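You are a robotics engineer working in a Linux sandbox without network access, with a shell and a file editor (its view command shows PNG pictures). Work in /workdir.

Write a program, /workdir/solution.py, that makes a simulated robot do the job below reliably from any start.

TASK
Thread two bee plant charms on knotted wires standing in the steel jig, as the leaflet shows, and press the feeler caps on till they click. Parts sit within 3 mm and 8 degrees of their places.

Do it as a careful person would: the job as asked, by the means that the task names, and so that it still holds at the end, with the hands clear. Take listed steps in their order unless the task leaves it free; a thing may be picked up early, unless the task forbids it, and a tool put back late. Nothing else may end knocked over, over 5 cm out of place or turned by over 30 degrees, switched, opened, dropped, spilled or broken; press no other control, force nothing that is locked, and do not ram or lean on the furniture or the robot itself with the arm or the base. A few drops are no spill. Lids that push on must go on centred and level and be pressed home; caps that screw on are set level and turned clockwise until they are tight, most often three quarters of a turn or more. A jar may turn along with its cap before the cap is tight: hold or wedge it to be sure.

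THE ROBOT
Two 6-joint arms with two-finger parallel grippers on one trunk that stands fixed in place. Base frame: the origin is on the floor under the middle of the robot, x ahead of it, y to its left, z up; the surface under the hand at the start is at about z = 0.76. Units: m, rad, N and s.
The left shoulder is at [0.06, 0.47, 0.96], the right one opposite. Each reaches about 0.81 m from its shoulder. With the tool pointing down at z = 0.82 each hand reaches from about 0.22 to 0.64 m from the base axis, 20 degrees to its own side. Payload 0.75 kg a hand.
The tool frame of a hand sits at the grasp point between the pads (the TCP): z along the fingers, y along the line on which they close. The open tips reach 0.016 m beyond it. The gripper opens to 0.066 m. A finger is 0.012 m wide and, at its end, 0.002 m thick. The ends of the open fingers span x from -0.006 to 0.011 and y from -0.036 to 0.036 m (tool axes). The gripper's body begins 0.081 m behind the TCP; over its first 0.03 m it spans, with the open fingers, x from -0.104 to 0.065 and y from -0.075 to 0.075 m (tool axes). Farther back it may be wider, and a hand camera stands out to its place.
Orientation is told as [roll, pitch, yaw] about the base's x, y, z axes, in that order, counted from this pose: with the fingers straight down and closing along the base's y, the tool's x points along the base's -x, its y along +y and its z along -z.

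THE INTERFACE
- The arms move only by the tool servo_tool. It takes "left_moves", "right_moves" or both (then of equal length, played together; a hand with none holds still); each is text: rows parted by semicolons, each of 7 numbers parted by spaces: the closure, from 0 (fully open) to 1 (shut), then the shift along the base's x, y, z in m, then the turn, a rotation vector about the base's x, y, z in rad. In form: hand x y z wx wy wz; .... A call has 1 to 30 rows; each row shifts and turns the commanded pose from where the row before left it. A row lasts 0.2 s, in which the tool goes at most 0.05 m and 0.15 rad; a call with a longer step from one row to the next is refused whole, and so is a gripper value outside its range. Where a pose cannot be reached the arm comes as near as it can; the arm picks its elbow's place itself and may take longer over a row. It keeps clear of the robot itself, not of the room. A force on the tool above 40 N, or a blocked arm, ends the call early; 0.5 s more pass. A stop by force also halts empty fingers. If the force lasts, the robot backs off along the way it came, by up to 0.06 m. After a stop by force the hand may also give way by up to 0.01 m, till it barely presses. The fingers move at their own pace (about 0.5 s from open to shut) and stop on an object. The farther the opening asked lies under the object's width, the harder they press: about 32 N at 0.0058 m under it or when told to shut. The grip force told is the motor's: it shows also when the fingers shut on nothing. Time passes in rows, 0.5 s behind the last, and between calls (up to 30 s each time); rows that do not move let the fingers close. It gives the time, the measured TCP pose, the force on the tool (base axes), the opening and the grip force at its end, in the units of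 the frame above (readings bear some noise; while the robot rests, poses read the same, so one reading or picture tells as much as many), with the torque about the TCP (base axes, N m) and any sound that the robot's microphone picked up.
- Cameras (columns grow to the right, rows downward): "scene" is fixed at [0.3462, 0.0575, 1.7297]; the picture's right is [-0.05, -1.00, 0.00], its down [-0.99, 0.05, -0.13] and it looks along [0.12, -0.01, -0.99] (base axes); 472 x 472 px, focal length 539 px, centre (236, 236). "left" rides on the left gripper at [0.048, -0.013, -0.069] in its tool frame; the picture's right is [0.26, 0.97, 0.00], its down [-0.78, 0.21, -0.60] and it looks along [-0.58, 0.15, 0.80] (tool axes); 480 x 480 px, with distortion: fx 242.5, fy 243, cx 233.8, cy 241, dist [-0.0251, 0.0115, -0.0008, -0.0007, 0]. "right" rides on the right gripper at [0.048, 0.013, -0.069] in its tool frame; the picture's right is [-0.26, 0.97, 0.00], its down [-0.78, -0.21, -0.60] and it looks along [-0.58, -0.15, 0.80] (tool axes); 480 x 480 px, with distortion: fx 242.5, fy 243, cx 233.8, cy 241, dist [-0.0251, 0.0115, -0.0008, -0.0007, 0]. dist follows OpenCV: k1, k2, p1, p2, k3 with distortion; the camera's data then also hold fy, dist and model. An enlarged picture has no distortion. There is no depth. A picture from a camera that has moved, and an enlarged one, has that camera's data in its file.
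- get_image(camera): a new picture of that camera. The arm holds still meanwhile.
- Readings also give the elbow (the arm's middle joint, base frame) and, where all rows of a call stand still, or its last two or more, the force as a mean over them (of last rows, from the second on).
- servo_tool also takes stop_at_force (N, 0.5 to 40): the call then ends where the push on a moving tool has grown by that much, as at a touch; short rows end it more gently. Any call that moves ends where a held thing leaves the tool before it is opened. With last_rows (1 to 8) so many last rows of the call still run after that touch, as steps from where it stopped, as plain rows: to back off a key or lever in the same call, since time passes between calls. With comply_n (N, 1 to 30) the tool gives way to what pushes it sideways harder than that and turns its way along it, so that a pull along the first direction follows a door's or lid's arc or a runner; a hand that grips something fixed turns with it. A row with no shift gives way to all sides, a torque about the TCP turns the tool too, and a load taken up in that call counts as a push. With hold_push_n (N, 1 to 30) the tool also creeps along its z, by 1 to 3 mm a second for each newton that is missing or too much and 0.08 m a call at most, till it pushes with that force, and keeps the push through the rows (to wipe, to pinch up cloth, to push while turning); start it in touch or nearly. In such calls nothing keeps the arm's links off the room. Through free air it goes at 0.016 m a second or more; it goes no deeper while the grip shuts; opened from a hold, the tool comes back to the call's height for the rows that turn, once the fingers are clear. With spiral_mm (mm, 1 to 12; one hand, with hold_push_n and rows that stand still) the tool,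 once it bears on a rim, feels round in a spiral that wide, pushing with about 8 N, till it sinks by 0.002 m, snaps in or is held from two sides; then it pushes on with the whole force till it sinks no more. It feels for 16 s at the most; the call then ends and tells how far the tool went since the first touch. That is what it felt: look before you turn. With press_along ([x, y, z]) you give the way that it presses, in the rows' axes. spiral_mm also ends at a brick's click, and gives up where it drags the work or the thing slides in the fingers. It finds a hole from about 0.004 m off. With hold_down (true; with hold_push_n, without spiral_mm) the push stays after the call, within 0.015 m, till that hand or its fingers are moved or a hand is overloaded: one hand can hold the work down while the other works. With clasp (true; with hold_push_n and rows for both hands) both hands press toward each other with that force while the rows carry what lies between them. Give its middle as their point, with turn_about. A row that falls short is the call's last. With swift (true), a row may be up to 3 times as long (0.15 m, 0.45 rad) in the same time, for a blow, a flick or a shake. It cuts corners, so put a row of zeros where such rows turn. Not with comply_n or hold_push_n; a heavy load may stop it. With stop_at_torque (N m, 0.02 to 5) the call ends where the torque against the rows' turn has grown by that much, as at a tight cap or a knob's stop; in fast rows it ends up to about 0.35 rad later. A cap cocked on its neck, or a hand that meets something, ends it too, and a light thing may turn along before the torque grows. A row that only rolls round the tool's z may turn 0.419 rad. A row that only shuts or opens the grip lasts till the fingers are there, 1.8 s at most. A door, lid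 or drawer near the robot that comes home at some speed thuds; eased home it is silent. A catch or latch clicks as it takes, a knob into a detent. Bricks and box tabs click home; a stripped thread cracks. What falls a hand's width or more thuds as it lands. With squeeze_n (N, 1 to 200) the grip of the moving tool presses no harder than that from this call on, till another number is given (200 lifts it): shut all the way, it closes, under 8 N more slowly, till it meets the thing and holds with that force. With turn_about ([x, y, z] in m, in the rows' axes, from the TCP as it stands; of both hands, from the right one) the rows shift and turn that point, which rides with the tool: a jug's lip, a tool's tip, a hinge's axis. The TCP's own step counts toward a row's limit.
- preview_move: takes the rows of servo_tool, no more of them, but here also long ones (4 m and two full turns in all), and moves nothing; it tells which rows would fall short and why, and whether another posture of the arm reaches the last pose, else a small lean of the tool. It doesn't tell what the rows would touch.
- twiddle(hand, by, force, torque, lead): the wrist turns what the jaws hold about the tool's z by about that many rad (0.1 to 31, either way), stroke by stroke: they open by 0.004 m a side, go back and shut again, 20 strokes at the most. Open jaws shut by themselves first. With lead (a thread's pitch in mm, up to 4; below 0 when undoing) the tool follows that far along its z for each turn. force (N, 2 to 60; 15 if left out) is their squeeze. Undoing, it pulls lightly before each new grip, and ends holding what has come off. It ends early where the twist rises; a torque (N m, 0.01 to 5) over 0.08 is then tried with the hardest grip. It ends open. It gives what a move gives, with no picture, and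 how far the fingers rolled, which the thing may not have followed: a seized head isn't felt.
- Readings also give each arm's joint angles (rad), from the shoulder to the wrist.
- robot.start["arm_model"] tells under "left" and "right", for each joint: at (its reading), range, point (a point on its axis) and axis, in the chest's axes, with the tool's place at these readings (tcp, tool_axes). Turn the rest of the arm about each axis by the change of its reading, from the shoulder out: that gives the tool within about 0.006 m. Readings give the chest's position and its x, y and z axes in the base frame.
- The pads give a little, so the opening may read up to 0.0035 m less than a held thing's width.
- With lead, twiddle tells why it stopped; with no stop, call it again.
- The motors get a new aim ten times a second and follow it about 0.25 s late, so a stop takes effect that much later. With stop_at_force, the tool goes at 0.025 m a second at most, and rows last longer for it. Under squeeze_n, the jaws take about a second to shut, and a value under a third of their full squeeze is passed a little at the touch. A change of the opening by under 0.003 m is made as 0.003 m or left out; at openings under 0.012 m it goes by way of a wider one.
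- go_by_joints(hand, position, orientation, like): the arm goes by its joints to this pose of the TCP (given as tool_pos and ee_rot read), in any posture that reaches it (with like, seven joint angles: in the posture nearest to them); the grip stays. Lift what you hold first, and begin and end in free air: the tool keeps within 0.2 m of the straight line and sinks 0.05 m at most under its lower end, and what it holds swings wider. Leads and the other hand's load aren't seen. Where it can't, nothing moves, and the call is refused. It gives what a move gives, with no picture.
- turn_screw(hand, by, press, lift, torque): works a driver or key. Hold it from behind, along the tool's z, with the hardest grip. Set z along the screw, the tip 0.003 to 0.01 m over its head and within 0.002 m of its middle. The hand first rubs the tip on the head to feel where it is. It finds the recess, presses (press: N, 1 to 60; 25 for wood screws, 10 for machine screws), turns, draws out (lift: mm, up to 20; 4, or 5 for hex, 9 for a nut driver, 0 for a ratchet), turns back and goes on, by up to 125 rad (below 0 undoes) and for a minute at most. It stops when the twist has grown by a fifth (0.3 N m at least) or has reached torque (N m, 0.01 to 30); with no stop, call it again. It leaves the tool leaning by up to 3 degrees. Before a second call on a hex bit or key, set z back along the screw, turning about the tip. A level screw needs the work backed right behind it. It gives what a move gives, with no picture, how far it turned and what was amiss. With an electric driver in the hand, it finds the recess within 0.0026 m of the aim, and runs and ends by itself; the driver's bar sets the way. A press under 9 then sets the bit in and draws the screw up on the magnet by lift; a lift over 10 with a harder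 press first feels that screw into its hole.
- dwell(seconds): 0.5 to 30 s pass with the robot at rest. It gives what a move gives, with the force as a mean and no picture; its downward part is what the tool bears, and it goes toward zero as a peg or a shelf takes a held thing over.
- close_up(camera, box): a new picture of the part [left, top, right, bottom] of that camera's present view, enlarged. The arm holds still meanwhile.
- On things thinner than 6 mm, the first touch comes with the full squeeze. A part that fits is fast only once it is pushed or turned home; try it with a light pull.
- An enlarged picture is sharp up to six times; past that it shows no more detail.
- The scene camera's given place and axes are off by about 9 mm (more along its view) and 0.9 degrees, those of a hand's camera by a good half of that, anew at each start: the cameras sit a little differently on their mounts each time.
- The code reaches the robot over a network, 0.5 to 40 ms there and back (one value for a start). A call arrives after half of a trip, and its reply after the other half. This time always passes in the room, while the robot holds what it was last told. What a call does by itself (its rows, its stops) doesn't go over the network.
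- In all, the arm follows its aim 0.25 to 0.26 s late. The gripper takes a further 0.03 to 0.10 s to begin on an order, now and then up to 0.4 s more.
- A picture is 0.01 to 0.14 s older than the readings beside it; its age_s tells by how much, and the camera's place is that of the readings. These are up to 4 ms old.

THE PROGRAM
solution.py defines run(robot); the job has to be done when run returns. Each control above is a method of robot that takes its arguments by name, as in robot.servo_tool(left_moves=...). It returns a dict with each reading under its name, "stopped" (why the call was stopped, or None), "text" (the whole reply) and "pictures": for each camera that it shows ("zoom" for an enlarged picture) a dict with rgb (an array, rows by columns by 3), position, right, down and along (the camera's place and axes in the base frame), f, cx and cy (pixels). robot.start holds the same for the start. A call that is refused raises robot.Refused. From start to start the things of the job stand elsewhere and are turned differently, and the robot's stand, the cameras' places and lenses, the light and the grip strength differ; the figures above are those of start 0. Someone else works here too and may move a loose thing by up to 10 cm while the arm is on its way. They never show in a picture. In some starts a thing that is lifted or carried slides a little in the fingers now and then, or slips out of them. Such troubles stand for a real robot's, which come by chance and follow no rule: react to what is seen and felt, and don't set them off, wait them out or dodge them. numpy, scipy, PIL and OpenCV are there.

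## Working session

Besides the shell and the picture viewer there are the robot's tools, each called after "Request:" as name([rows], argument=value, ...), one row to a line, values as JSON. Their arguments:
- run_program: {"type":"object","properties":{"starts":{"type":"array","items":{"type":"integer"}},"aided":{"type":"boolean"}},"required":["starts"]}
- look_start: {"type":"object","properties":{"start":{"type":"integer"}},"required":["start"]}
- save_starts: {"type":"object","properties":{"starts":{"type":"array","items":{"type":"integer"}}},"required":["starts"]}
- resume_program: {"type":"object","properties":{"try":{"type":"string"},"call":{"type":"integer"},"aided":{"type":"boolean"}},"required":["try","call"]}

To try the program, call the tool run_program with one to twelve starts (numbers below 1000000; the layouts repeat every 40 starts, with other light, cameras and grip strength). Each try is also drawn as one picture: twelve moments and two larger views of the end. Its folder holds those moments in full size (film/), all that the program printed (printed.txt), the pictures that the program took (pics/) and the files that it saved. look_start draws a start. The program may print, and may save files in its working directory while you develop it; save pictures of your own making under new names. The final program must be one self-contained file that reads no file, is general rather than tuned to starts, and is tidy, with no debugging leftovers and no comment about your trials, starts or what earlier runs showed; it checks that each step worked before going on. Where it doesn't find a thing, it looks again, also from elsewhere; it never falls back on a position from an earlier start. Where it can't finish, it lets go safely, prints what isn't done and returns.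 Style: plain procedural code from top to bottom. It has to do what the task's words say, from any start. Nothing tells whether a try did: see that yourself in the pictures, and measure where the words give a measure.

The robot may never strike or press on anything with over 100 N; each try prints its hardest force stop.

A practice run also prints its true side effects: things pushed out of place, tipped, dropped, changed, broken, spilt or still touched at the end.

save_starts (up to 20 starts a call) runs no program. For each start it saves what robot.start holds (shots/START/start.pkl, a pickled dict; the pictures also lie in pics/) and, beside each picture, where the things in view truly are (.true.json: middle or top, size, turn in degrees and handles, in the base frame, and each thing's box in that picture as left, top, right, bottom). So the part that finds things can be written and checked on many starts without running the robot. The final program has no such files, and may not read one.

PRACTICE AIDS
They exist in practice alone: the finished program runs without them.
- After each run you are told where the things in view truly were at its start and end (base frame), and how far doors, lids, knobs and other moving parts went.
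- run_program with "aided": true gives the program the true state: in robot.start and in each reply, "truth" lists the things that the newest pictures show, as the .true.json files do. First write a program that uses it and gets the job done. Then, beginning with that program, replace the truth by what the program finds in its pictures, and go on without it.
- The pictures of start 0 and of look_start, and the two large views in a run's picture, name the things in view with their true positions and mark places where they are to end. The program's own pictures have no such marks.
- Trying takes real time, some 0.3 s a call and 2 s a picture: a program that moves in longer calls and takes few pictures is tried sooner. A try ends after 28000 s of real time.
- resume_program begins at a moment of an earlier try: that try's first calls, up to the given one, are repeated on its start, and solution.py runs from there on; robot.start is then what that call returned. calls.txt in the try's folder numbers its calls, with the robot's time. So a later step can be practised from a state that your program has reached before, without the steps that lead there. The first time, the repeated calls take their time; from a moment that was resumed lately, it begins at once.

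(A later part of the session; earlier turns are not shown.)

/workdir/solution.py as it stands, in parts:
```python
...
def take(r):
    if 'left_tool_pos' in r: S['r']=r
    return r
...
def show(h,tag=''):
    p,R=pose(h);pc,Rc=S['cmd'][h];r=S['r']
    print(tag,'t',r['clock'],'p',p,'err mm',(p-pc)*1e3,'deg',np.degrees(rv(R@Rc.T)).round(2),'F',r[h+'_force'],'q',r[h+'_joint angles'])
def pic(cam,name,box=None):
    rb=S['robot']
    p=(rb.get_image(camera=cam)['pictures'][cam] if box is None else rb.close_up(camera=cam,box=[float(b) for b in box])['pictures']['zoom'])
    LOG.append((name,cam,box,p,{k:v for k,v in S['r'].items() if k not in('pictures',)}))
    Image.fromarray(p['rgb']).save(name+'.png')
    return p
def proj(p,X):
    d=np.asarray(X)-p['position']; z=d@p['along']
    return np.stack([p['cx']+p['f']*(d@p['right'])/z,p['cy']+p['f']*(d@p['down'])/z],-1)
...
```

```bash
mkdir -p /workdir/src; cd /workdir/src
cat > 10_base.py <<'E'
"""Threads two bee charms on the wires of the jig and presses their caps on.

Lengths are in mm, angles in rad unless a name or comment says degrees. The world frame
lies on the table under the middle of the pin board: x away from the robot, y along the
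board, z up. Poses are 4 x 4 matrices.
"""
import cv2
import numpy as np
from scipy.ndimage import map_coordinates
from scipy.spatial.transform import Rotation

HANDS = ("left", "right")
SIDE = {"left": 1, "right": -1}
OTHER = {"left": "right", "right": "left"}
UP = np.array([0.0, 0.0, 1.0])
RNG = np.random.default_rng(0)

# What is known of the robot and the bench; run() fills it.
STATE = {}
ARM = {}


# ---------------------------------------------------------------- geometry

def unit(v):
    v = np.asarray(v, float)
    return v / (np.linalg.norm(v, axis=-1, keepdims=True) + 1e-12)


def length(v):
    return np.linalg.norm(v, axis=-1)


def frame(rotation=np.eye(3), place=(0, 0, 0)):
    rotation, place = np.asarray(rotation, float), np.asarray(place, float)
    pose = np.zeros(np.broadcast_shapes(rotation.shape[:-2], place.shape[:-1]) + (4, 4))
    pose[..., :3, :3], pose[..., :3, 3], pose[..., 3, 3] = rotation, place, 1
    return pose


def shift(place):
    return frame(np.eye(3), place)


def spin(axis, angle):
    """Turn about the x, y or z axis (0, 1, 2)."""
    angle = np.asarray(angle, float)
    pose = np.tile(np.eye(4), angle.shape + (1, 1))
    a, b = (axis + 1) % 3, (axis + 2) % 3
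    pose[..., a, a] = pose[..., b, b] = np.cos(angle)
    pose[..., b, a], pose[..., a, b] = np.sin(angle), -np.sin(angle)
    return pose


def inverse(pose):
    back = np.swapaxes(pose[..., :3, :3], -1, -2)
    return frame(back, -(back @ pose[..., :3, 3:])[..., 0])


def carry(pose, points):
    """Points given in a pose's frame, in the frame around it."""
    points = np.asarray(points, float)
    if points.ndim == 1:
        return pose[..., :3, :3] @ points + pose[..., :3, 3]
    return points @ np.swapaxes(pose[..., :3, :3], -1, -2) + pose[..., None, :3, 3]


def nudged(pose, twist):
    """The pose turned about its own origin by twist[:3] and shifted by twist[3:]."""
    return frame(Rotation.from_rotvec(twist[:3]).as_matrix() @ pose[:3, :3], pose[:3, 3] + twist[3:])


def twist_between(start, end):
    turn = Rotation.from_matrix(end[:3, :3] @ start[:3, :3].T).as_rotvec()
    return np.r_[turn, end[:3, 3] - start[:3, 3]]


def pointing(place, heading, lean, roll=0):
    """Tool pose with the fingers leaning from straight down toward a heading (degrees)."""
    heading, lean, roll = np.radians(heading), np.radians(lean), np.radians(roll)
    return shift(place) @ spin(2, heading) @ spin(1, np.pi - lean) @ spin(2, roll)


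# ---------------------------------------------------------------- kinematics

SHOULDER = np.array([60.0, 470.0, 960.0])
UPPER_ARM = np.array([59.55, 0.0, 300.0])
FOREARM, WRIST = 300.0, 199.8
# The elbow stays bent and the wrist keeps to one side of its straight position.
JOINT_LOW = np.array([-3.0, -1.7, 0.45, -2.95, 0.3, -2.95])
JOINT_HIGH = np.array([3.0, 1.17, 2.9, 2.95, 2.1, 2.95])
# Half the play of each joint: how far its aim can run ahead before friction lets it follow.
PLAY = np.array([3.0, 13.0, 6.5, 2.5, 3.0, 2.5]) * 1e-3


def links(hand, joints):
    """Poses of the elbow, the wrist and the tool in the robot's base frame, by the drawing."""
    q, side = np.moveaxis(np.asarray(joints, float), -1, 0), SIDE[hand]
    elbow = shift(SHOULDER * [1, side, 1]) @ spin(2, -side * q[0]) @ spin(1, q[1]) @ shift(UPPER_ARM) @ spin(1, q[2])
    wrist = elbow @ shift(FOREARM * UP) @ spin(2, -side * q[3]) @ spin(1, q[4])
    return elbow, wrist, wrist @ spin(2, -side * q[5]) @ shift(WRIST * UP)


def solve_joints(hand, tool):
    """The inverse of links(); NaN where the wrist is out of reach."""
    side, upper = SIDE[hand], length(UPPER_ARM)
    wrist = carry(tool, -WRIST * UP) - SHOULDER * [1, side, 1]
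    heading = np.arctan2(wrist[..., 1], wrist[..., 0])
    cosine = (length(wrist) ** 2 - upper ** 2 - FOREARM ** 2) / (2 * upper * FOREARM)
    bend = np.arccos(np.where(np.abs(cosine) < 1, cosine, np.nan))
    crank = np.arctan2(UPPER_ARM[0], UPPER_ARM[2])
    lift = (np.arctan2(length(wrist[..., :2]), wrist[..., 2]) - crank
            - np.arctan2(FOREARM * np.sin(bend), upper + FOREARM * cosine))
    m = spin(1, -lift - bend - crank) @ spin(2, -heading) @ tool
    return np.stack([-side * heading, lift, bend + crank, -side * np.arctan2(m[..., 1, 2], m[..., 0, 2]),
                     np.arccos(np.clip(m[..., 2, 2], -1, 1)), -side * np.arctan2(m[..., 2, 1], -m[..., 2, 0])], -1)


def jacobian(hand, joints):
    """Turn and shift of the tool (rows) for each joint (columns), in the base frame."""
    tools = links(hand, joints + np.vstack([np.zeros(6), np.eye(6) * 1e-6]))[2]
    return np.array([twist_between(tools[0], moved) for moved in tools[1:]]).T / 1e-6


def tool_pose(hand, joints=None):
    """Where the tool truly is in the world at these joint readings (default: now)."""
    arm = ARM[hand]
    return arm["base"] @ links(hand, (arm["joints"] if joints is None else joints) + arm["offsets"])[2]


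def joints_for(hand, tool):
    """Joint readings that put the tool at a world pose; NaN where there are none in range."""
    joints = solve_joints(hand, inverse(ARM[hand]["base"]) @ tool) - ARM[hand]["offsets"]
    return np.where(((joints > JOINT_LOW) & (joints < JOINT_HIGH)).all(-1, keepdims=True), joints, np.nan)


def sag(hand, joints):
    """How far each joint hangs beyond its aim under the arm's weight, and its play there."""
    wrist = links(hand, joints)[1][..., :2, 3] - SHOULDER[:2] * [1, SIDE[hand]]
    load = length(wrist)[..., None] / 510 * np.eye(6)[1] + (1 - np.eye(6)[1])
    return np.array([0, 16.0, 9.0, 0, 0, 0]) * 1e-3 * load, PLAY * load


# ---------------------------------------------------------------- moving the arms

def take_readings(reply):
    """Merges the joint and tool readings of a reply, and keeps each aim within its joint's play."""
    STATE["reply"] = reply
    for hand in HANDS:
        arm = ARM[hand]
        joints = np.delete(np.array(reply[hand + "_joint angles"], float), 2)
        read = frame(Rotation.from_euler("xyz", reply[hand + "_ee_rot"]).as_matrix(),
                     np.array(reply[hand + "_tool_pos"]) * 1e3) @ spin(1, np.pi)
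        weight = np.repeat([0.53 / 0.8, 0.53e-3 / 0.12], 3)
        rows = np.vstack([jacobian(hand, joints) * weight[:, None], np.eye(6)])
        gap = twist_between(links(hand, joints)[2], read) * weight
        arm["joints"] = joints + np.linalg.lstsq(rows, np.r_[gap, np.zeros(6)], rcond=None)[0]
        arm["opening"] = reply[hand + "_opening"] * 1e3
        hang, play = sag(hand, arm["joints"])
        rest = arm["joints"] - hang
        arm["aim"] = arm.get("aim", rest)
        if not arm["pressing"]:
            arm["aim"] = rest + np.clip(arm["aim"] - rest, -play, play)


def send_rows(hand, twists, **options):
    """Plays rows of turns and shifts (base frame). False if the robot stopped them."""
    for first in range(0, len(twists), 30):
        text = ";".join("%.4f %.6f %.6f %.6f %.6f %.6f %.6f" % (ARM[hand]["closure"], *row[3:] / 1e3, *row[:3])
                        for row in twists[first:first + 30])
        reply = STATE["robot"].servo_tool(**{hand + "_moves": text}, **options)
        if reply["stopped"]:
            break
    take_readings(reply)
    TRACE.append((hand, np.array(twists).sum(0), ARM[hand]["aim"], ARM[hand]["joints"], reply["clock"], reply["stopped"], reply[hand + "_force"], ARM[hand]["opening"], reply[hand + "_finger_force"]))  #DEV
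    if reply["stopped"]: log("STOPPED", hand, reply["stopped"])  #DEV
    return not reply["stopped"]


def follow(hand, corners, pace=30.0):
    """Runs along straight lines in joint space, aiming past sag and play. Pace is in mm a row."""
    arm, path = ARM[hand], [ARM[hand]["joints"]]
    for corner in corners:
        tools = links(hand, np.linspace(path[-1], corner, 9))[2]
        steps = np.array([twist_between(a, b) for a, b in zip(tools, tools[1:])])
        count = 8 * max(length(steps[:, :3]).max() / 0.1, length(steps[:, 3:]).max() / pace,
                        np.abs(corner - path[-1]).max() / 8 / 0.15)
        path += list(np.linspace(path[-1], corner, int(count) + 2)[1:])
    path = np.array(path)
    hang, play = sag(hand, path[1:])
    aims = np.vstack([arm["aim"], path[1:] - hang + play * np.tanh(np.diff(path, axis=0) / 5e-4)])
    tools = links(hand, aims)[2]
    rows = [twist_between(a, b) for a, b in zip(tools, tools[1:])]
    rows = rows[:1] if length(rows[0][3:]) < 45 and length(rows[0][:3]) < 0.14 and len(rows) == 1 else rows
    parts = [int(max(length(row[3:]) / 48, length(row[:3]) / 0.145)) + 1 for row in rows]
    arm["aim"] = aims[-1]
    return send_rows(hand, [row / n for row, n in zip(rows, parts) for _ in range(n)] + [np.zeros(6)])


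def step_to(hand, tip, goal):
    """One pure shift of the aim, chosen by the joints' play, that brings a tool point to a world goal."""
    arm = ARM[hand]
    hang, play = sag(hand, arm["joints"])
    slack = arm["aim"] + hang - arm["joints"]
    per_shift = np.linalg.inv(jacobian(hand, arm["aim"]))[:, 3:]
    places = carry(tool_pose(hand, arm["joints"] + np.vstack([np.zeros(6), np.eye(6) * 1e-6])), tip)
    per_joint, wanted = (places[1:] - places[0]) / 1e-6, goal - places[0]
    best = arm["base"][:3, :3].T @ wanted
    for spread in (5.0, 2.0, 0.8, 0.3):
        shifts = best + np.vstack([np.zeros(3), RNG.normal(0, spread, (600, 3))])
        ahead = slack + shifts @ per_shift.T
        cost = 0.002 * length(shifts) ** 2
        for share in (0.7, 1.0, 1.2):
            free = play * share + np.abs(slack) * (1 - share)
            cost += length((ahead - np.clip(ahead, -free, free)) @ per_joint - wanted) ** 2
        best = shifts[cost.argmin()]
    arm["aim"] = arm["aim"] + per_shift @ best
    count = int(length(best) / 4) + 1
    return send_rows(hand, [np.r_[0, 0, 0, best / count]] * count + [np.zeros(6)])


def glide(hand, tip, goal, stride=5.0, within=0.4, tries=8):
    """Brings a tool point to a world goal along a straight line, by the readings. Returns the miss."""
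    start = carry(tool_pose(hand), tip)
    count = int(length(goal - start) / stride) + 1
    for point in list(np.linspace(start, goal, count + 1)[1:]) + [goal] * tries:
        if length(goal - carry(tool_pose(hand), tip)) < within or not step_to(hand, tip, point):
            break
    return length(goal - carry(tool_pose(hand), tip))


def set_fingers(hand, opening, squeeze=200):
    ARM[hand]["closure"] = float(np.clip(1 - opening / 66, 0, 1))
    send_rows(hand, [np.zeros(6)] * 2, squeeze_n=squeeze)


E
cat > 20_camera.py <<'E'
# ---------------------------------------------------------------- pictures

def camera_frame(picture):
    left, _, right = np.linalg.svd(np.array([picture["right"], picture["down"], picture["along"]]).T)
    return frame(left @ right, np.array(picture["position"]) * 1e3)


def make_view(picture, pose):
    return dict(rgb=np.asarray(picture["rgb"], np.float32), pose=pose, f=picture["f"],
                centre=np.array([picture["cx"], picture["cy"]]) - 0.5)


def camera_pose(camera):
    return STATE["scene"] if camera == "scene" else tool_pose(camera) @ ARM[camera]["mount"]


def project(view, points):
    local = carry(inverse(view["pose"]), points)
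    return local[..., :2] / np.maximum(local[..., 2:], 1) * view["f"] + view["centre"]


def rays(view, pixels):
    """World directions through pixels, scaled to a depth of one."""
    flat = (np.asarray(pixels, float) - view["centre"]) / view["f"]
    return np.concatenate([flat, np.ones_like(flat[..., :1])], -1) @ view["pose"][:3, :3].T


def look(camera, at=None, span=60.0):
    """An undistorted picture: the whole view, or about span mm across around a world point."""
    whole = STATE["robot"].start["pictures"][camera]
    size, pose = whole["rgb"].shape[0], camera_pose(camera)
    middle, half = np.full(2, size / 2), size / 2
    if at is not None:
        local = carry(inverse(pose), at)
        half = np.clip(span / 2 / max(local[2], 1) * whole["f"], size / 12, size / 2)
        middle = np.clip(project(make_view(whole, pose), at), half, size - half)
    box = [float(edge) for edge in np.r_[middle - half, middle + half]]
    view = make_view(STATE["robot"].close_up(camera=camera, box=box)["pictures"]["zoom"], pose)
    view["camera"] = camera
    view["arms"] = {hand: (ARM[hand]["joints"], ARM[hand]["opening"]) for hand in HANDS}
    keep(view)  #DEV
    return view


def sample(image, pixels):
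    """Interpolates a grey or colour image; the border goes on outside it."""
    flat = np.float32(pixels).reshape(-1, pixels.shape[-2] if pixels.ndim > 2 else 1, 2)
    values = cv2.remap(image, flat, None, cv2.INTER_LINEAR, borderMode=cv2.BORDER_REPLICATE)
    return values.reshape(pixels.shape[:-1] + image.shape[2:])


def in_picture(view, pixels, border=3):
    return ((pixels > border) & (pixels < len(view["rgb"]) - 1 - border)).all(-1)


def peak(scores, places):
    """Place and height of the highest score in each row, between the samples."""
    index, row = scores[:, 1:-1].argmax(1) + 1, np.arange(len(scores))
    before, top, after = scores[row, index - 1], scores[row, index], scores[row, index + 1]
    bend = np.clip((before - after) / (2 * (before - 2 * top + after) - 1e-9), -1, 1)
    return places[index] + bend * (places[1] - places[0]), top


def pixel_slopes(view, points, normals):
    """How many pixels each point moves along its picture normal for 1 mm along each world axis."""
    local = carry(inverse(view["pose"]), points)
    inward = -(normals * local[:, :2]).sum(1, keepdims=True) / local[:, 2:]
    return np.hstack([normals, inward]) @ view["pose"][:3, :3].T * view["f"] / local[:, 2:]


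# ---------------------------------------------------------------- the board, and calibration on it

MAT, MAT_TOP = np.array([79.0, 194.0]), 10.1
JIG_MIDDLE, JIG, JIG_TOP = np.array([10.0, 0.0]), np.array([24.0, 55.0]), 38.0
TABLE_HEIGHT = 760.0
# Tool places and attitudes (heading, lean, roll) for the left hand; the right hand mirrors them.
CALIBRATION_POSES = (
    (-130, 90, 250, -10, 0, 0), (-120, 130, 190, -5, 35, 0), (-150, 40, 180, -20, 15, 35), (-40, 190, 185, -85, 30, -10),
    (-110, 220, 200, -60, -10, -30), (20, 120, 230, -50, 35, 130), (10, 90, 230, -35, 35, -130), (-60, 60, 190, -50, 25, 10))


def blueness(view):
    return cv2.GaussianBlur(view["rgb"][..., 2] - view["rgb"][..., 0], (0, 0), 0.7)


def find_board(pictures):
    """Rough pose of the board in the base frame, from its blue mat."""
    grid = np.stack(np.meshgrid(np.arange(200, 850, 5.0), np.arange(-500, 500, 5.0), [TABLE_HEIGHT + MAT_TOP]), -1)[:, :, 0]
    votes = np.zeros(grid.shape[:2], np.float32)
    for camera, picture in pictures.items():
        view = make_view(picture, camera_frame(picture))
        pixels = project(view, grid)
        blue, bright = sample(blueness(view), pixels) > 25, sample(view["rgb"].max(2), pixels) > 70
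        votes += np.where(blue, 1, -0.5 * bright) * in_picture(view, pixels) * (1 if camera == "scene" else 0.3)
    best = (-np.inf, None)
    for yaw in np.radians(np.arange(-40, 41, 2)):
        local = np.abs(carry(spin(2, -yaw), grid[:91, :91] - grid[45, 45])[..., :2]) - MAT
        mat = np.where(local.max(-1) < 0, 1, -1.0 * (local.max(-1) < 25)).astype(np.float32)
        fit = cv2.filter2D(votes, -1, mat, borderType=cv2.BORDER_CONSTANT)
        if fit.max() > best[0]:
            place = grid[np.unravel_index(fit.argmax(), fit.shape)]
            best = (fit.max(), shift(place - MAT_TOP * UP) @ spin(2, yaw))
    return best[1]


def board_edges():
    """Points on the edges of the mat and of the jig's top: place, direction, way to the blue side, on the mat."""
    rows = []
    for middle, half, height, way in ((0, MAT, MAT_TOP, -1), (JIG_MIDDLE, JIG, JIG_TOP, 1)):
        for across in (0, 1):
            out, along = np.eye(3)[across], np.eye(3)[1 - across]
            for side in (-1, 1):
                for run in np.arange(2, 2 * half[1 - across], 4.5) - half[1 - across]:
                    place = np.r_[middle + np.zeros(2), height] + out * side * half[across] + along * run
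                    rows.append(np.r_[place, along, out * side * way, way < 0])
    rows = np.array(rows)
    return rows[:, :3], rows[:, 3:6], rows[:, 6:9], rows[:, 9] > 0


def rising_edge(image, usable, pixels, normals, reach):
    places = np.arange(-reach - 1.5, reach + 1.6, 0.5)
    line = pixels[:, None] + places[:, None] * normals[:, None]
    values = sample(image, line)
    rise = (values[:, 4:] - values[:, :-4]) * (in_picture(dict(rgb=image), line) & (sample(usable, line) > 0.9))[:, 2:-2]
    return peak(rise, places[2:-2])


def fit_board(view, reaches):
    """Camera pose from the board's edges, with its covariance; None if too little of them shows."""
    view, start = dict(view), view["pose"]
    points, along, to_blue, on_mat = board_edges()
    blue, not_red = blueness(view), cv2.GaussianBlur(-view["rgb"][..., 0], (0, 0), 0.5)
    dark = (cv2.GaussianBlur(view["rgb"].max(2), (0, 0), 1) < 62) & (blue < 12)
    usable = 1 - cv2.dilate(np.float32(dark), np.ones((7, 7)))
    for reach in reaches:
        pixels = project(view, points)
        normals = unit(project(view, points + along * 0.1) - pixels)[:, ::-1] * [-1, 1]
        normals *= np.sign(((project(view, points + to_blue * 0.1) - pixels) * normals).sum(1))[:, None]
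        gap, rise = rising_edge(blue, usable, pixels, normals, reach)
        good = (rise > np.where(on_mat, 35, 14)) & (on_mat | (reach < 15))
        good &= carry(inverse(view["pose"]), points)[:, 2] > 20
        if reach <= 3:
            sharper, rise = rising_edge(not_red, usable, pixels, normals, reach)
            good, gap = good & (rise > 10) & (np.abs(sharper - gap) < 1.2), sharper
        if good.sum() < 40:
            return None
        seen, normals = (pixels + gap[:, None] * normals)[good], normals[good]
        for slack in (3, 3, 1, 1, 1, 1):
            miss = ((seen - project(view, points[good])) * normals).sum(1)
            slopes = pixel_slopes(view, points[good], normals)
            rows = -np.hstack([np.cross(points[good] - view["pose"][:3, 3], slopes), slopes])
            scale = max(0.4, 0.15 * reach) * slack
            weight = 1 / (1 + (miss / scale) ** 2) ** 2
            prior = np.diag(np.repeat([0.08, 15.0], 3) ** -2) * scale ** 2 * (10 if reach > 5 else 0.1)
            normal = rows.T @ (rows * weight[:, None]) + prior
            pull = rows.T @ (weight * miss) - prior @ twist_between(start, view["pose"])
            view["pose"] = nudged(view["pose"], np.linalg.solve(normal, pull))
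    fitting = np.abs(miss) < 0.8
    if fitting.sum() < 40 or fitting.mean() < 0.7:
        return None
    return view["pose"], np.linalg.inv(normal) * 0.8 ** 2


def calibrate(hand, sightings, drawn_base, drawn_mount):
    """Fits joint offsets, the arm's base and the camera's mount to (joints, camera pose, covariance) sightings."""
    spread = np.r_[0.03, 0.03, 0.03, 0.05, 0.05, 0.08, 0.01, 0.01, 0.04, 20, 20, 6, 0.008, 0.008, 0.008, 5, 5, 5]
    floor = np.diag(np.repeat([1.5e-3, 0.4], 3) ** 2)
    whiten = [np.linalg.inv(np.linalg.cholesky(covariance + floor)) for _, _, covariance in sightings]
    joints = np.array([sighting[0] for sighting in sightings])
    shoulder = shift(SHOULDER * [1, SIDE[hand], 1])

    def misses(scaled):
        values = scaled * spread
        ARM[hand].update(offsets=values[:6], mount=nudged(drawn_mount, values[12:]),
                         base=nudged(drawn_base @ shoulder, values[6:12]) @ inverse(shoulder))
        cameras = tool_pose(hand, joints) @ ARM[hand]["mount"]
        return np.array([w @ twist_between(camera, seen[1]) for w, camera, seen in zip(whiten, cameras, sightings)])

    scaled, trust = np.zeros(18), np.ones((len(sightings), 1))
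    for _ in range(6):
        miss = misses(scaled)
        rows = np.array([((misses(scaled + step) - miss) * trust).ravel() for step in np.eye(18) * 1e-4]).T / 1e-4
        scaled -= np.linalg.solve(rows.T @ rows + np.eye(18), rows.T @ (miss * trust).ravel() + scaled)
        trust = 1 / np.sqrt(1 + (length(misses(scaled))[:, None] / 5) ** 2)
    return length(misses(scaled))


def calibrate_arm(hand):
    """Looks at the board from several postures and fits the arm's true geometry. Returns the views."""
    side, drawn = SIDE[hand], (ARM[hand]["base"], ARM[hand]["mount"])
    views, sightings = [], []
    for x, y, z, heading, lean, roll in CALIBRATION_POSES:
        joints = joints_for(hand, pointing((x, y * side, z), heading * side, lean, roll * side))
        if np.isnan(joints[0]) or not travel(hand, joints):
            log("calibration pose left out", hand, x, y, z)  #DEV
            continue
        views.append(look(hand))
        fit = fit_board(views[-1], (30, 20, 12, 6, 3, 2) if len(sightings) < 4 else (12, 6, 3, 2))
        if fit:
            sightings.append((ARM[hand]["joints"], *fit))
            calibrate(hand, sightings, *drawn)
    sightings = []
    for view in views:
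        view["pose"] = tool_pose(hand, view["arms"][hand][0]) @ ARM[hand]["mount"]
        fit = fit_board(view, (12, 6, 3, 2))
        if fit:
            sightings.append((view["arms"][hand][0], *fit))
            view["pose"] = fit[0]
    miss = calibrate(hand, sightings, *drawn) if sightings else np.zeros(0)
    log("calibrated", hand, len(views), miss.round(1), (ARM[hand]["offsets"] * 1e3).round(0), twist_between(drawn[1], ARM[hand]["mount"]) * [1e3, 1e3, 1e3, 1, 1, 1])  #DEV
    return views if (miss < 8).sum() >= 4 else None


def wake(robot):
    """Takes the first readings and a first guess at where the board and the cameras are."""
    STATE.clear()
    STATE["robot"] = robot
    pictures = robot.start["pictures"]
    base = inverse(find_board(pictures))
    for hand in HANDS:
        ARM[hand] = dict(base=base, offsets=np.zeros(6), closure=0.0, pressing=False, held=None)
    take_readings(robot.start)
    for hand in HANDS:
        ARM[hand]["mount"] = inverse(links(hand, ARM[hand]["joints"])[2]) @ camera_frame(pictures[hand])
    STATE["scene"] = base @ camera_frame(pictures["scene"])


E
cat > dev_hooks.py <<'E'
import pickle, time
np.set_printoptions(precision=2, suppress=True, linewidth=200)
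TRACE, VIEWS, LOGF = [], [], []
def log(*a):
    LOGF.append("%6.1f v%d " % (STATE["reply"]["clock"] if "reply" in STATE else 0, len(VIEWS)) + " ".join(str(x) for x in a))
    open("log.txt", "w").write("\n".join(LOGF) + "\n")
def keep(view, **more):
    v = dict(view, rgb=cv2.imencode(".png", np.uint8(view["rgb"]))[1], clock=STATE["reply"]["clock"], **more)
    v["cal"] = {h: {k: ARM[h][k] for k in ("base", "offsets", "mount")} for h in HANDS}
    view["n"] = v["n"] = len(VIEWS)
    VIEWS.append(v)
def dump(**more):
    pickle.dump(dict(views=VIEWS, trace=TRACE, arm=ARM, state={k: v for k, v in STATE.items() if k not in ("robot", "reply")}, **more), open("dump.pkl", "wb"))
E
cat > ../dev/x1.py <<'E'
def travel(hand, joints):
    return follow(hand, [joints])
def go(hand, *a):
    q = joints_for(hand, pointing(*a)); assert not np.isnan(q[0]), a
    travel(hand, q)
def run(robot):
    wake(robot)
    log("board", inverse(ARM["left"]["base"])[:3, 3])
    for h in HANDS: go(h, (-190, 330 * SIDE[h], 270), 0, 0)
    for h in HANDS:
        calibrate_arm(h)
        go(h, (-190, 330 * SIDE[h], 270), 0, 0)
    h = "left"
    ops = []
    go(h, (-120, 300, 200), -20, 0)
    for o in (66, 50, 35, 25, 14, 8, 0):
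        set_fingers(h, o); ops.append((o, ARM[h]["opening"])); look(h)
    log(ops)
    # fine positioning
    for rep in range(3):
        go(h, (10, 35, 200), 0, 45 + 15 * rep); go(h, (10, 35, 165), 0, 45 + 15 * rep)
        tip = np.array([0, 0, 8.0]); p = carry(tool_pose(h), tip)
        log("arrive", tool_pose(h)[:3, 3] - [10, 35, 165])
        for d in ((0, 0, -5), (1.5, -1, -8), (1.5, -1, -10), (1, 0, -12), (1, 0, -16), (0, 0, -8), (2, 2, -8), (2, 2, -14)):
            n = len(TRACE); m = glide(h, tip, p + d, stride=2.5, within=0.3)
            log("glide", d, len(TRACE) - n, round(m, 2), [tuple(float(x) for x in (carry(tool_pose(h, t[3]), tip) - p - d).round(1)) for t in TRACE[n:]])
    dump()
E
cat > /workdir/build.sh <<'E'
#!/bin/bash
# build.sh exp.py : dev build with hooks ; build.sh : dev build of whole ; build.sh final : stripped
cd /workdir
if [ "$1" = final ]; then cat src/[0-9]*.py | grep -v '#DEV$' > solution.py
elif [ -n "$1" ]; then cat src/[0-9]*.py src/dev_hooks.py "$@" > solution.py
else cat src/[0-9]*.py src/dev_hooks.py src/dev_run.py > solution.py; fi
cat src/[0-9]*.py src/dev_hooks.py > dev/lib.py
python -m py_compile solution.py
E
chmod +x /workdir/build.sh; cd /workdir; ./build.sh dev/x1.py; cd dev; python - <<'E'
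from lib import *
for s in range(20):
    st=pickle.load(open(f'../shots/{s}/start.pkl','rb'))
    class R: start=st
    wake(R); T=inverse(ARM['left']['base'])
    bad=[i for h in HANDS for i,(x,y,z,a,l,r) in enumerate(CALIBRATION_POSES) if np.isnan(joints_for(h,pointing((x,y*SIDE[h],z),a*SIDE[h],l,r*SIDE[h]))[0])]
    print(s,T[:3,3],round(np.degrees(np.arctan2(T[1,0],T[0,0]))),bad)
E
```

```text
0 [500.  55. 760.] 0 []
1 [485. -60. 760.] 0 []
2 [495. -50. 760.] 2 []
3 [475. -45. 760.] 0 []
4 [485.  50. 760.] -2 []
5 [500. -55. 760.] 0 []
6 [495. -50. 760.] 0 []
7 [485.  50. 760.] 0 []
8 [490. -85. 760.] 2 [0, 5]
9 [510.  50. 760.] 0 []
10 [480. -95. 760.] 0 [0]
11 [490.  60. 760.] 0 []
12 [490. -40. 760.] 0 []
13 [500. -45. 760.] 0 []
14 [490. -50. 760.] 0 []
15 [515. -40. 760.] 0 []
16 [495. -40. 760.] 0 []
17 [495.  -0. 760.] 0 []
18 [490. -75. 760.] 0 []
19 [505.  60. 760.] 0 []
```

Request:
run_program(starts=[0,3])

```text
start 0: the program ran to its end; ended at 336 s after 283 calls; force stops 0; side effects: none; picture: runs/013_start0/film.png
truly, at the start (base frame, m): knotted twin wire middle [0.548, 0.146, 0.832], turned -90.0 degrees; tail bead middle [0.445, 0.155, 0.78], turned -90.0 degrees; striped body bead middle [0.553, -0.17, 0.771], turned -106.0 degrees; collar bead middle [0.445, 0.205, 0.779], turned -90.0 degrees; eyelet with wings middle [0.421, -0.001, 0.778], turned -169.0 degrees; eyed head bead middle [0.355, 0.081, 0.766], turned -43.0 degrees; knotted twin wire middle [0.548, -0.046, 0.832], turned -90.0 degrees; tail bead middle [0.445, -0.055, 0.78], turned -90.0 degrees; striped body bead middle [0.493, 0.274, 0.771], turned 19.0 degrees; collar bead middle [0.445, -0.105, 0.779], turned -90.0 degrees; eyelet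 with wings middle [0.59, 0.099, 0.766], turned -70.0 degrees; eyed head bead middle [0.367, 0.092, 0.766], turned 104.0 degrees; feeler cap middle [0.349, 0.015, 0.764], turned 159.0 degrees; feeler cap middle [0.372, -0.019, 0.764], turned -105.0 degrees; threading jig middle [0.505, 0.05, 0.784], turned -90.0 degrees; pin board middle [0.495, 0.05, 0.777], turned -90.0 degrees
truly, at the end (base frame, m): knotted twin wire middle [0.548, 0.146, 0.832], turned -90.0 degrees; tail bead middle [0.445, 0.155, 0.78], turned -90.0 degrees; striped body bead middle [0.553, -0.17, 0.771], turned -106.0 degrees; collar bead middle [0.445, 0.205, 0.779], turned -90.0 degrees; eyelet with wings middle [0.421, -0.001, 0.778], turned -169.0 degrees; eyed head bead middle [0.355, 0.081, 0.766], turned -43.0 degrees; tail bead middle [0.445, -0.055, 0.78], turned -90.0 degrees; striped body bead middle [0.493, 0.274, 0.771], turned 19.0 degrees; collar bead middle [0.445, -0.105, 0.779], turned -90.0 degrees; eyelet with wings middle [0.59, 0.099, 0.766], turned -70.0 degrees; eyed head bead middle [0.367, 0.092, 0.766], turned 104.0 degrees; feeler cap middle [0.349, 0.015, 0.764], turned 159.0 degrees; feeler cap middle [0.372, -0.019, 0.764], turned -105.0 degrees; threading jig middle [0.505, 0.05, 0.784], turned -90.0 degrees; pin board middle [0.495, 0.05, 0.777], turned -90.0 degrees; pair of wings middle [0.636, 0.324, 0.765], turned -87.0 degrees
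truly, parts that move: vise jaw slides from 0 (shut) to 30 (open) mm: 10 at the start, 10 to 10 on the way, 10 at the end; vise crank turns from 0 (shut) to 2690 (open) degrees: 900 at the start, 900 to 900 on the way, 900 at the end

start 3: the program ran to its end; ended at 339 s after 286 calls; force stops 0; side effects: none; picture: runs/013_start3/film.png
truly, at the start (base frame, m): tail bead middle [0.445, 0.055, 0.78], turned -90.0 degrees; striped body bead middle [0.394, 0.065, 0.767], turned 104.0 degrees; collar bead middle [0.445, 0.105, 0.779], turned -90.0 degrees; eyelet with wings middle [0.363, 0.069, 0.769], turned 67.0 degrees; eyed head bead middle [0.512, -0.188, 0.776], turned -39.0 degrees; knotted twin wire middle [0.548, -0.146, 0.832], turned -90.0 degrees; tail bead middle [0.445, -0.155, 0.78], turned -90.0 degrees; striped body bead middle [0.485, -0.236, 0.781], turned -147.0 degrees; collar bead middle [0.445, -0.205, 0.779], turned -90.0 degrees; eyelet with wings middle [0.387, -0.109, 0.764], turned -36.0 degrees; eyed head bead middle [0.355, -0.002, 0.766], turned -85.0 degrees; feeler cap middle [0.49, 0.05, 0.774], turned 111.0 degrees; feeler cap middle [0.531, -0.239, 0.774], turned -80.0 degrees; threading jig middle [0.505, -0.05, 0.784], turned -90.0 degrees; pin board middle [0.495, -0.05, 0.777], turned -90.0 degrees; vise jaw middle [0.329, 0.47, 0.824], slid to 0.01 (shut 0.0, open 0.03)
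truly, at the end (base frame, m): knotted twin wire middle [0.548, 0.046, 0.832], turned -90.0 degrees; tail bead middle [0.445, 0.055, 0.78], turned -90.0 degrees; striped body bead middle [0.394, 0.065, 0.767], turned 104.0 degrees; collar bead middle [0.445, 0.105, 0.779], turned -90.0 degrees; eyelet with wings middle [0.363, 0.069, 0.769], turned 67.0 degrees; eyed head bead middle [0.512, -0.188, 0.776], turned -39.0 degrees; tail bead middle [0.445, -0.155, 0.78], turned -90.0 degrees; striped body bead middle [0.485, -0.236, 0.781], turned -147.0 degrees; collar bead middle [0.445, -0.205, 0.779], turned -90.0 degrees; eyelet with wings middle [0.387, -0.109, 0.764], turned -36.0 degrees; eyed head bead middle [0.355, -0.002, 0.766], turned -85.0 degrees; feeler cap middle [0.49, 0.05, 0.774], turned 111.0 degrees; feeler cap middle [0.531, -0.239, 0.774], turned -80.0 degrees; threading jig middle [0.505, -0.05, 0.784], turned -90.0 degrees; pin board middle [0.495, -0.05, 0.777], turned -90.0 degrees; pair of wings middle [0.636, 0.224, 0.765], turned -87.0 degrees
truly, parts that move: vise jaw slides from 0 (shut) to 30 (open) mm: 10 at the start, 10 to 10 on the way, 10 at the end; vise crank turns from 0 (shut) to 2690 (open) degrees: 900 at the start, 900 to 900 on the way, 900 at the end
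```

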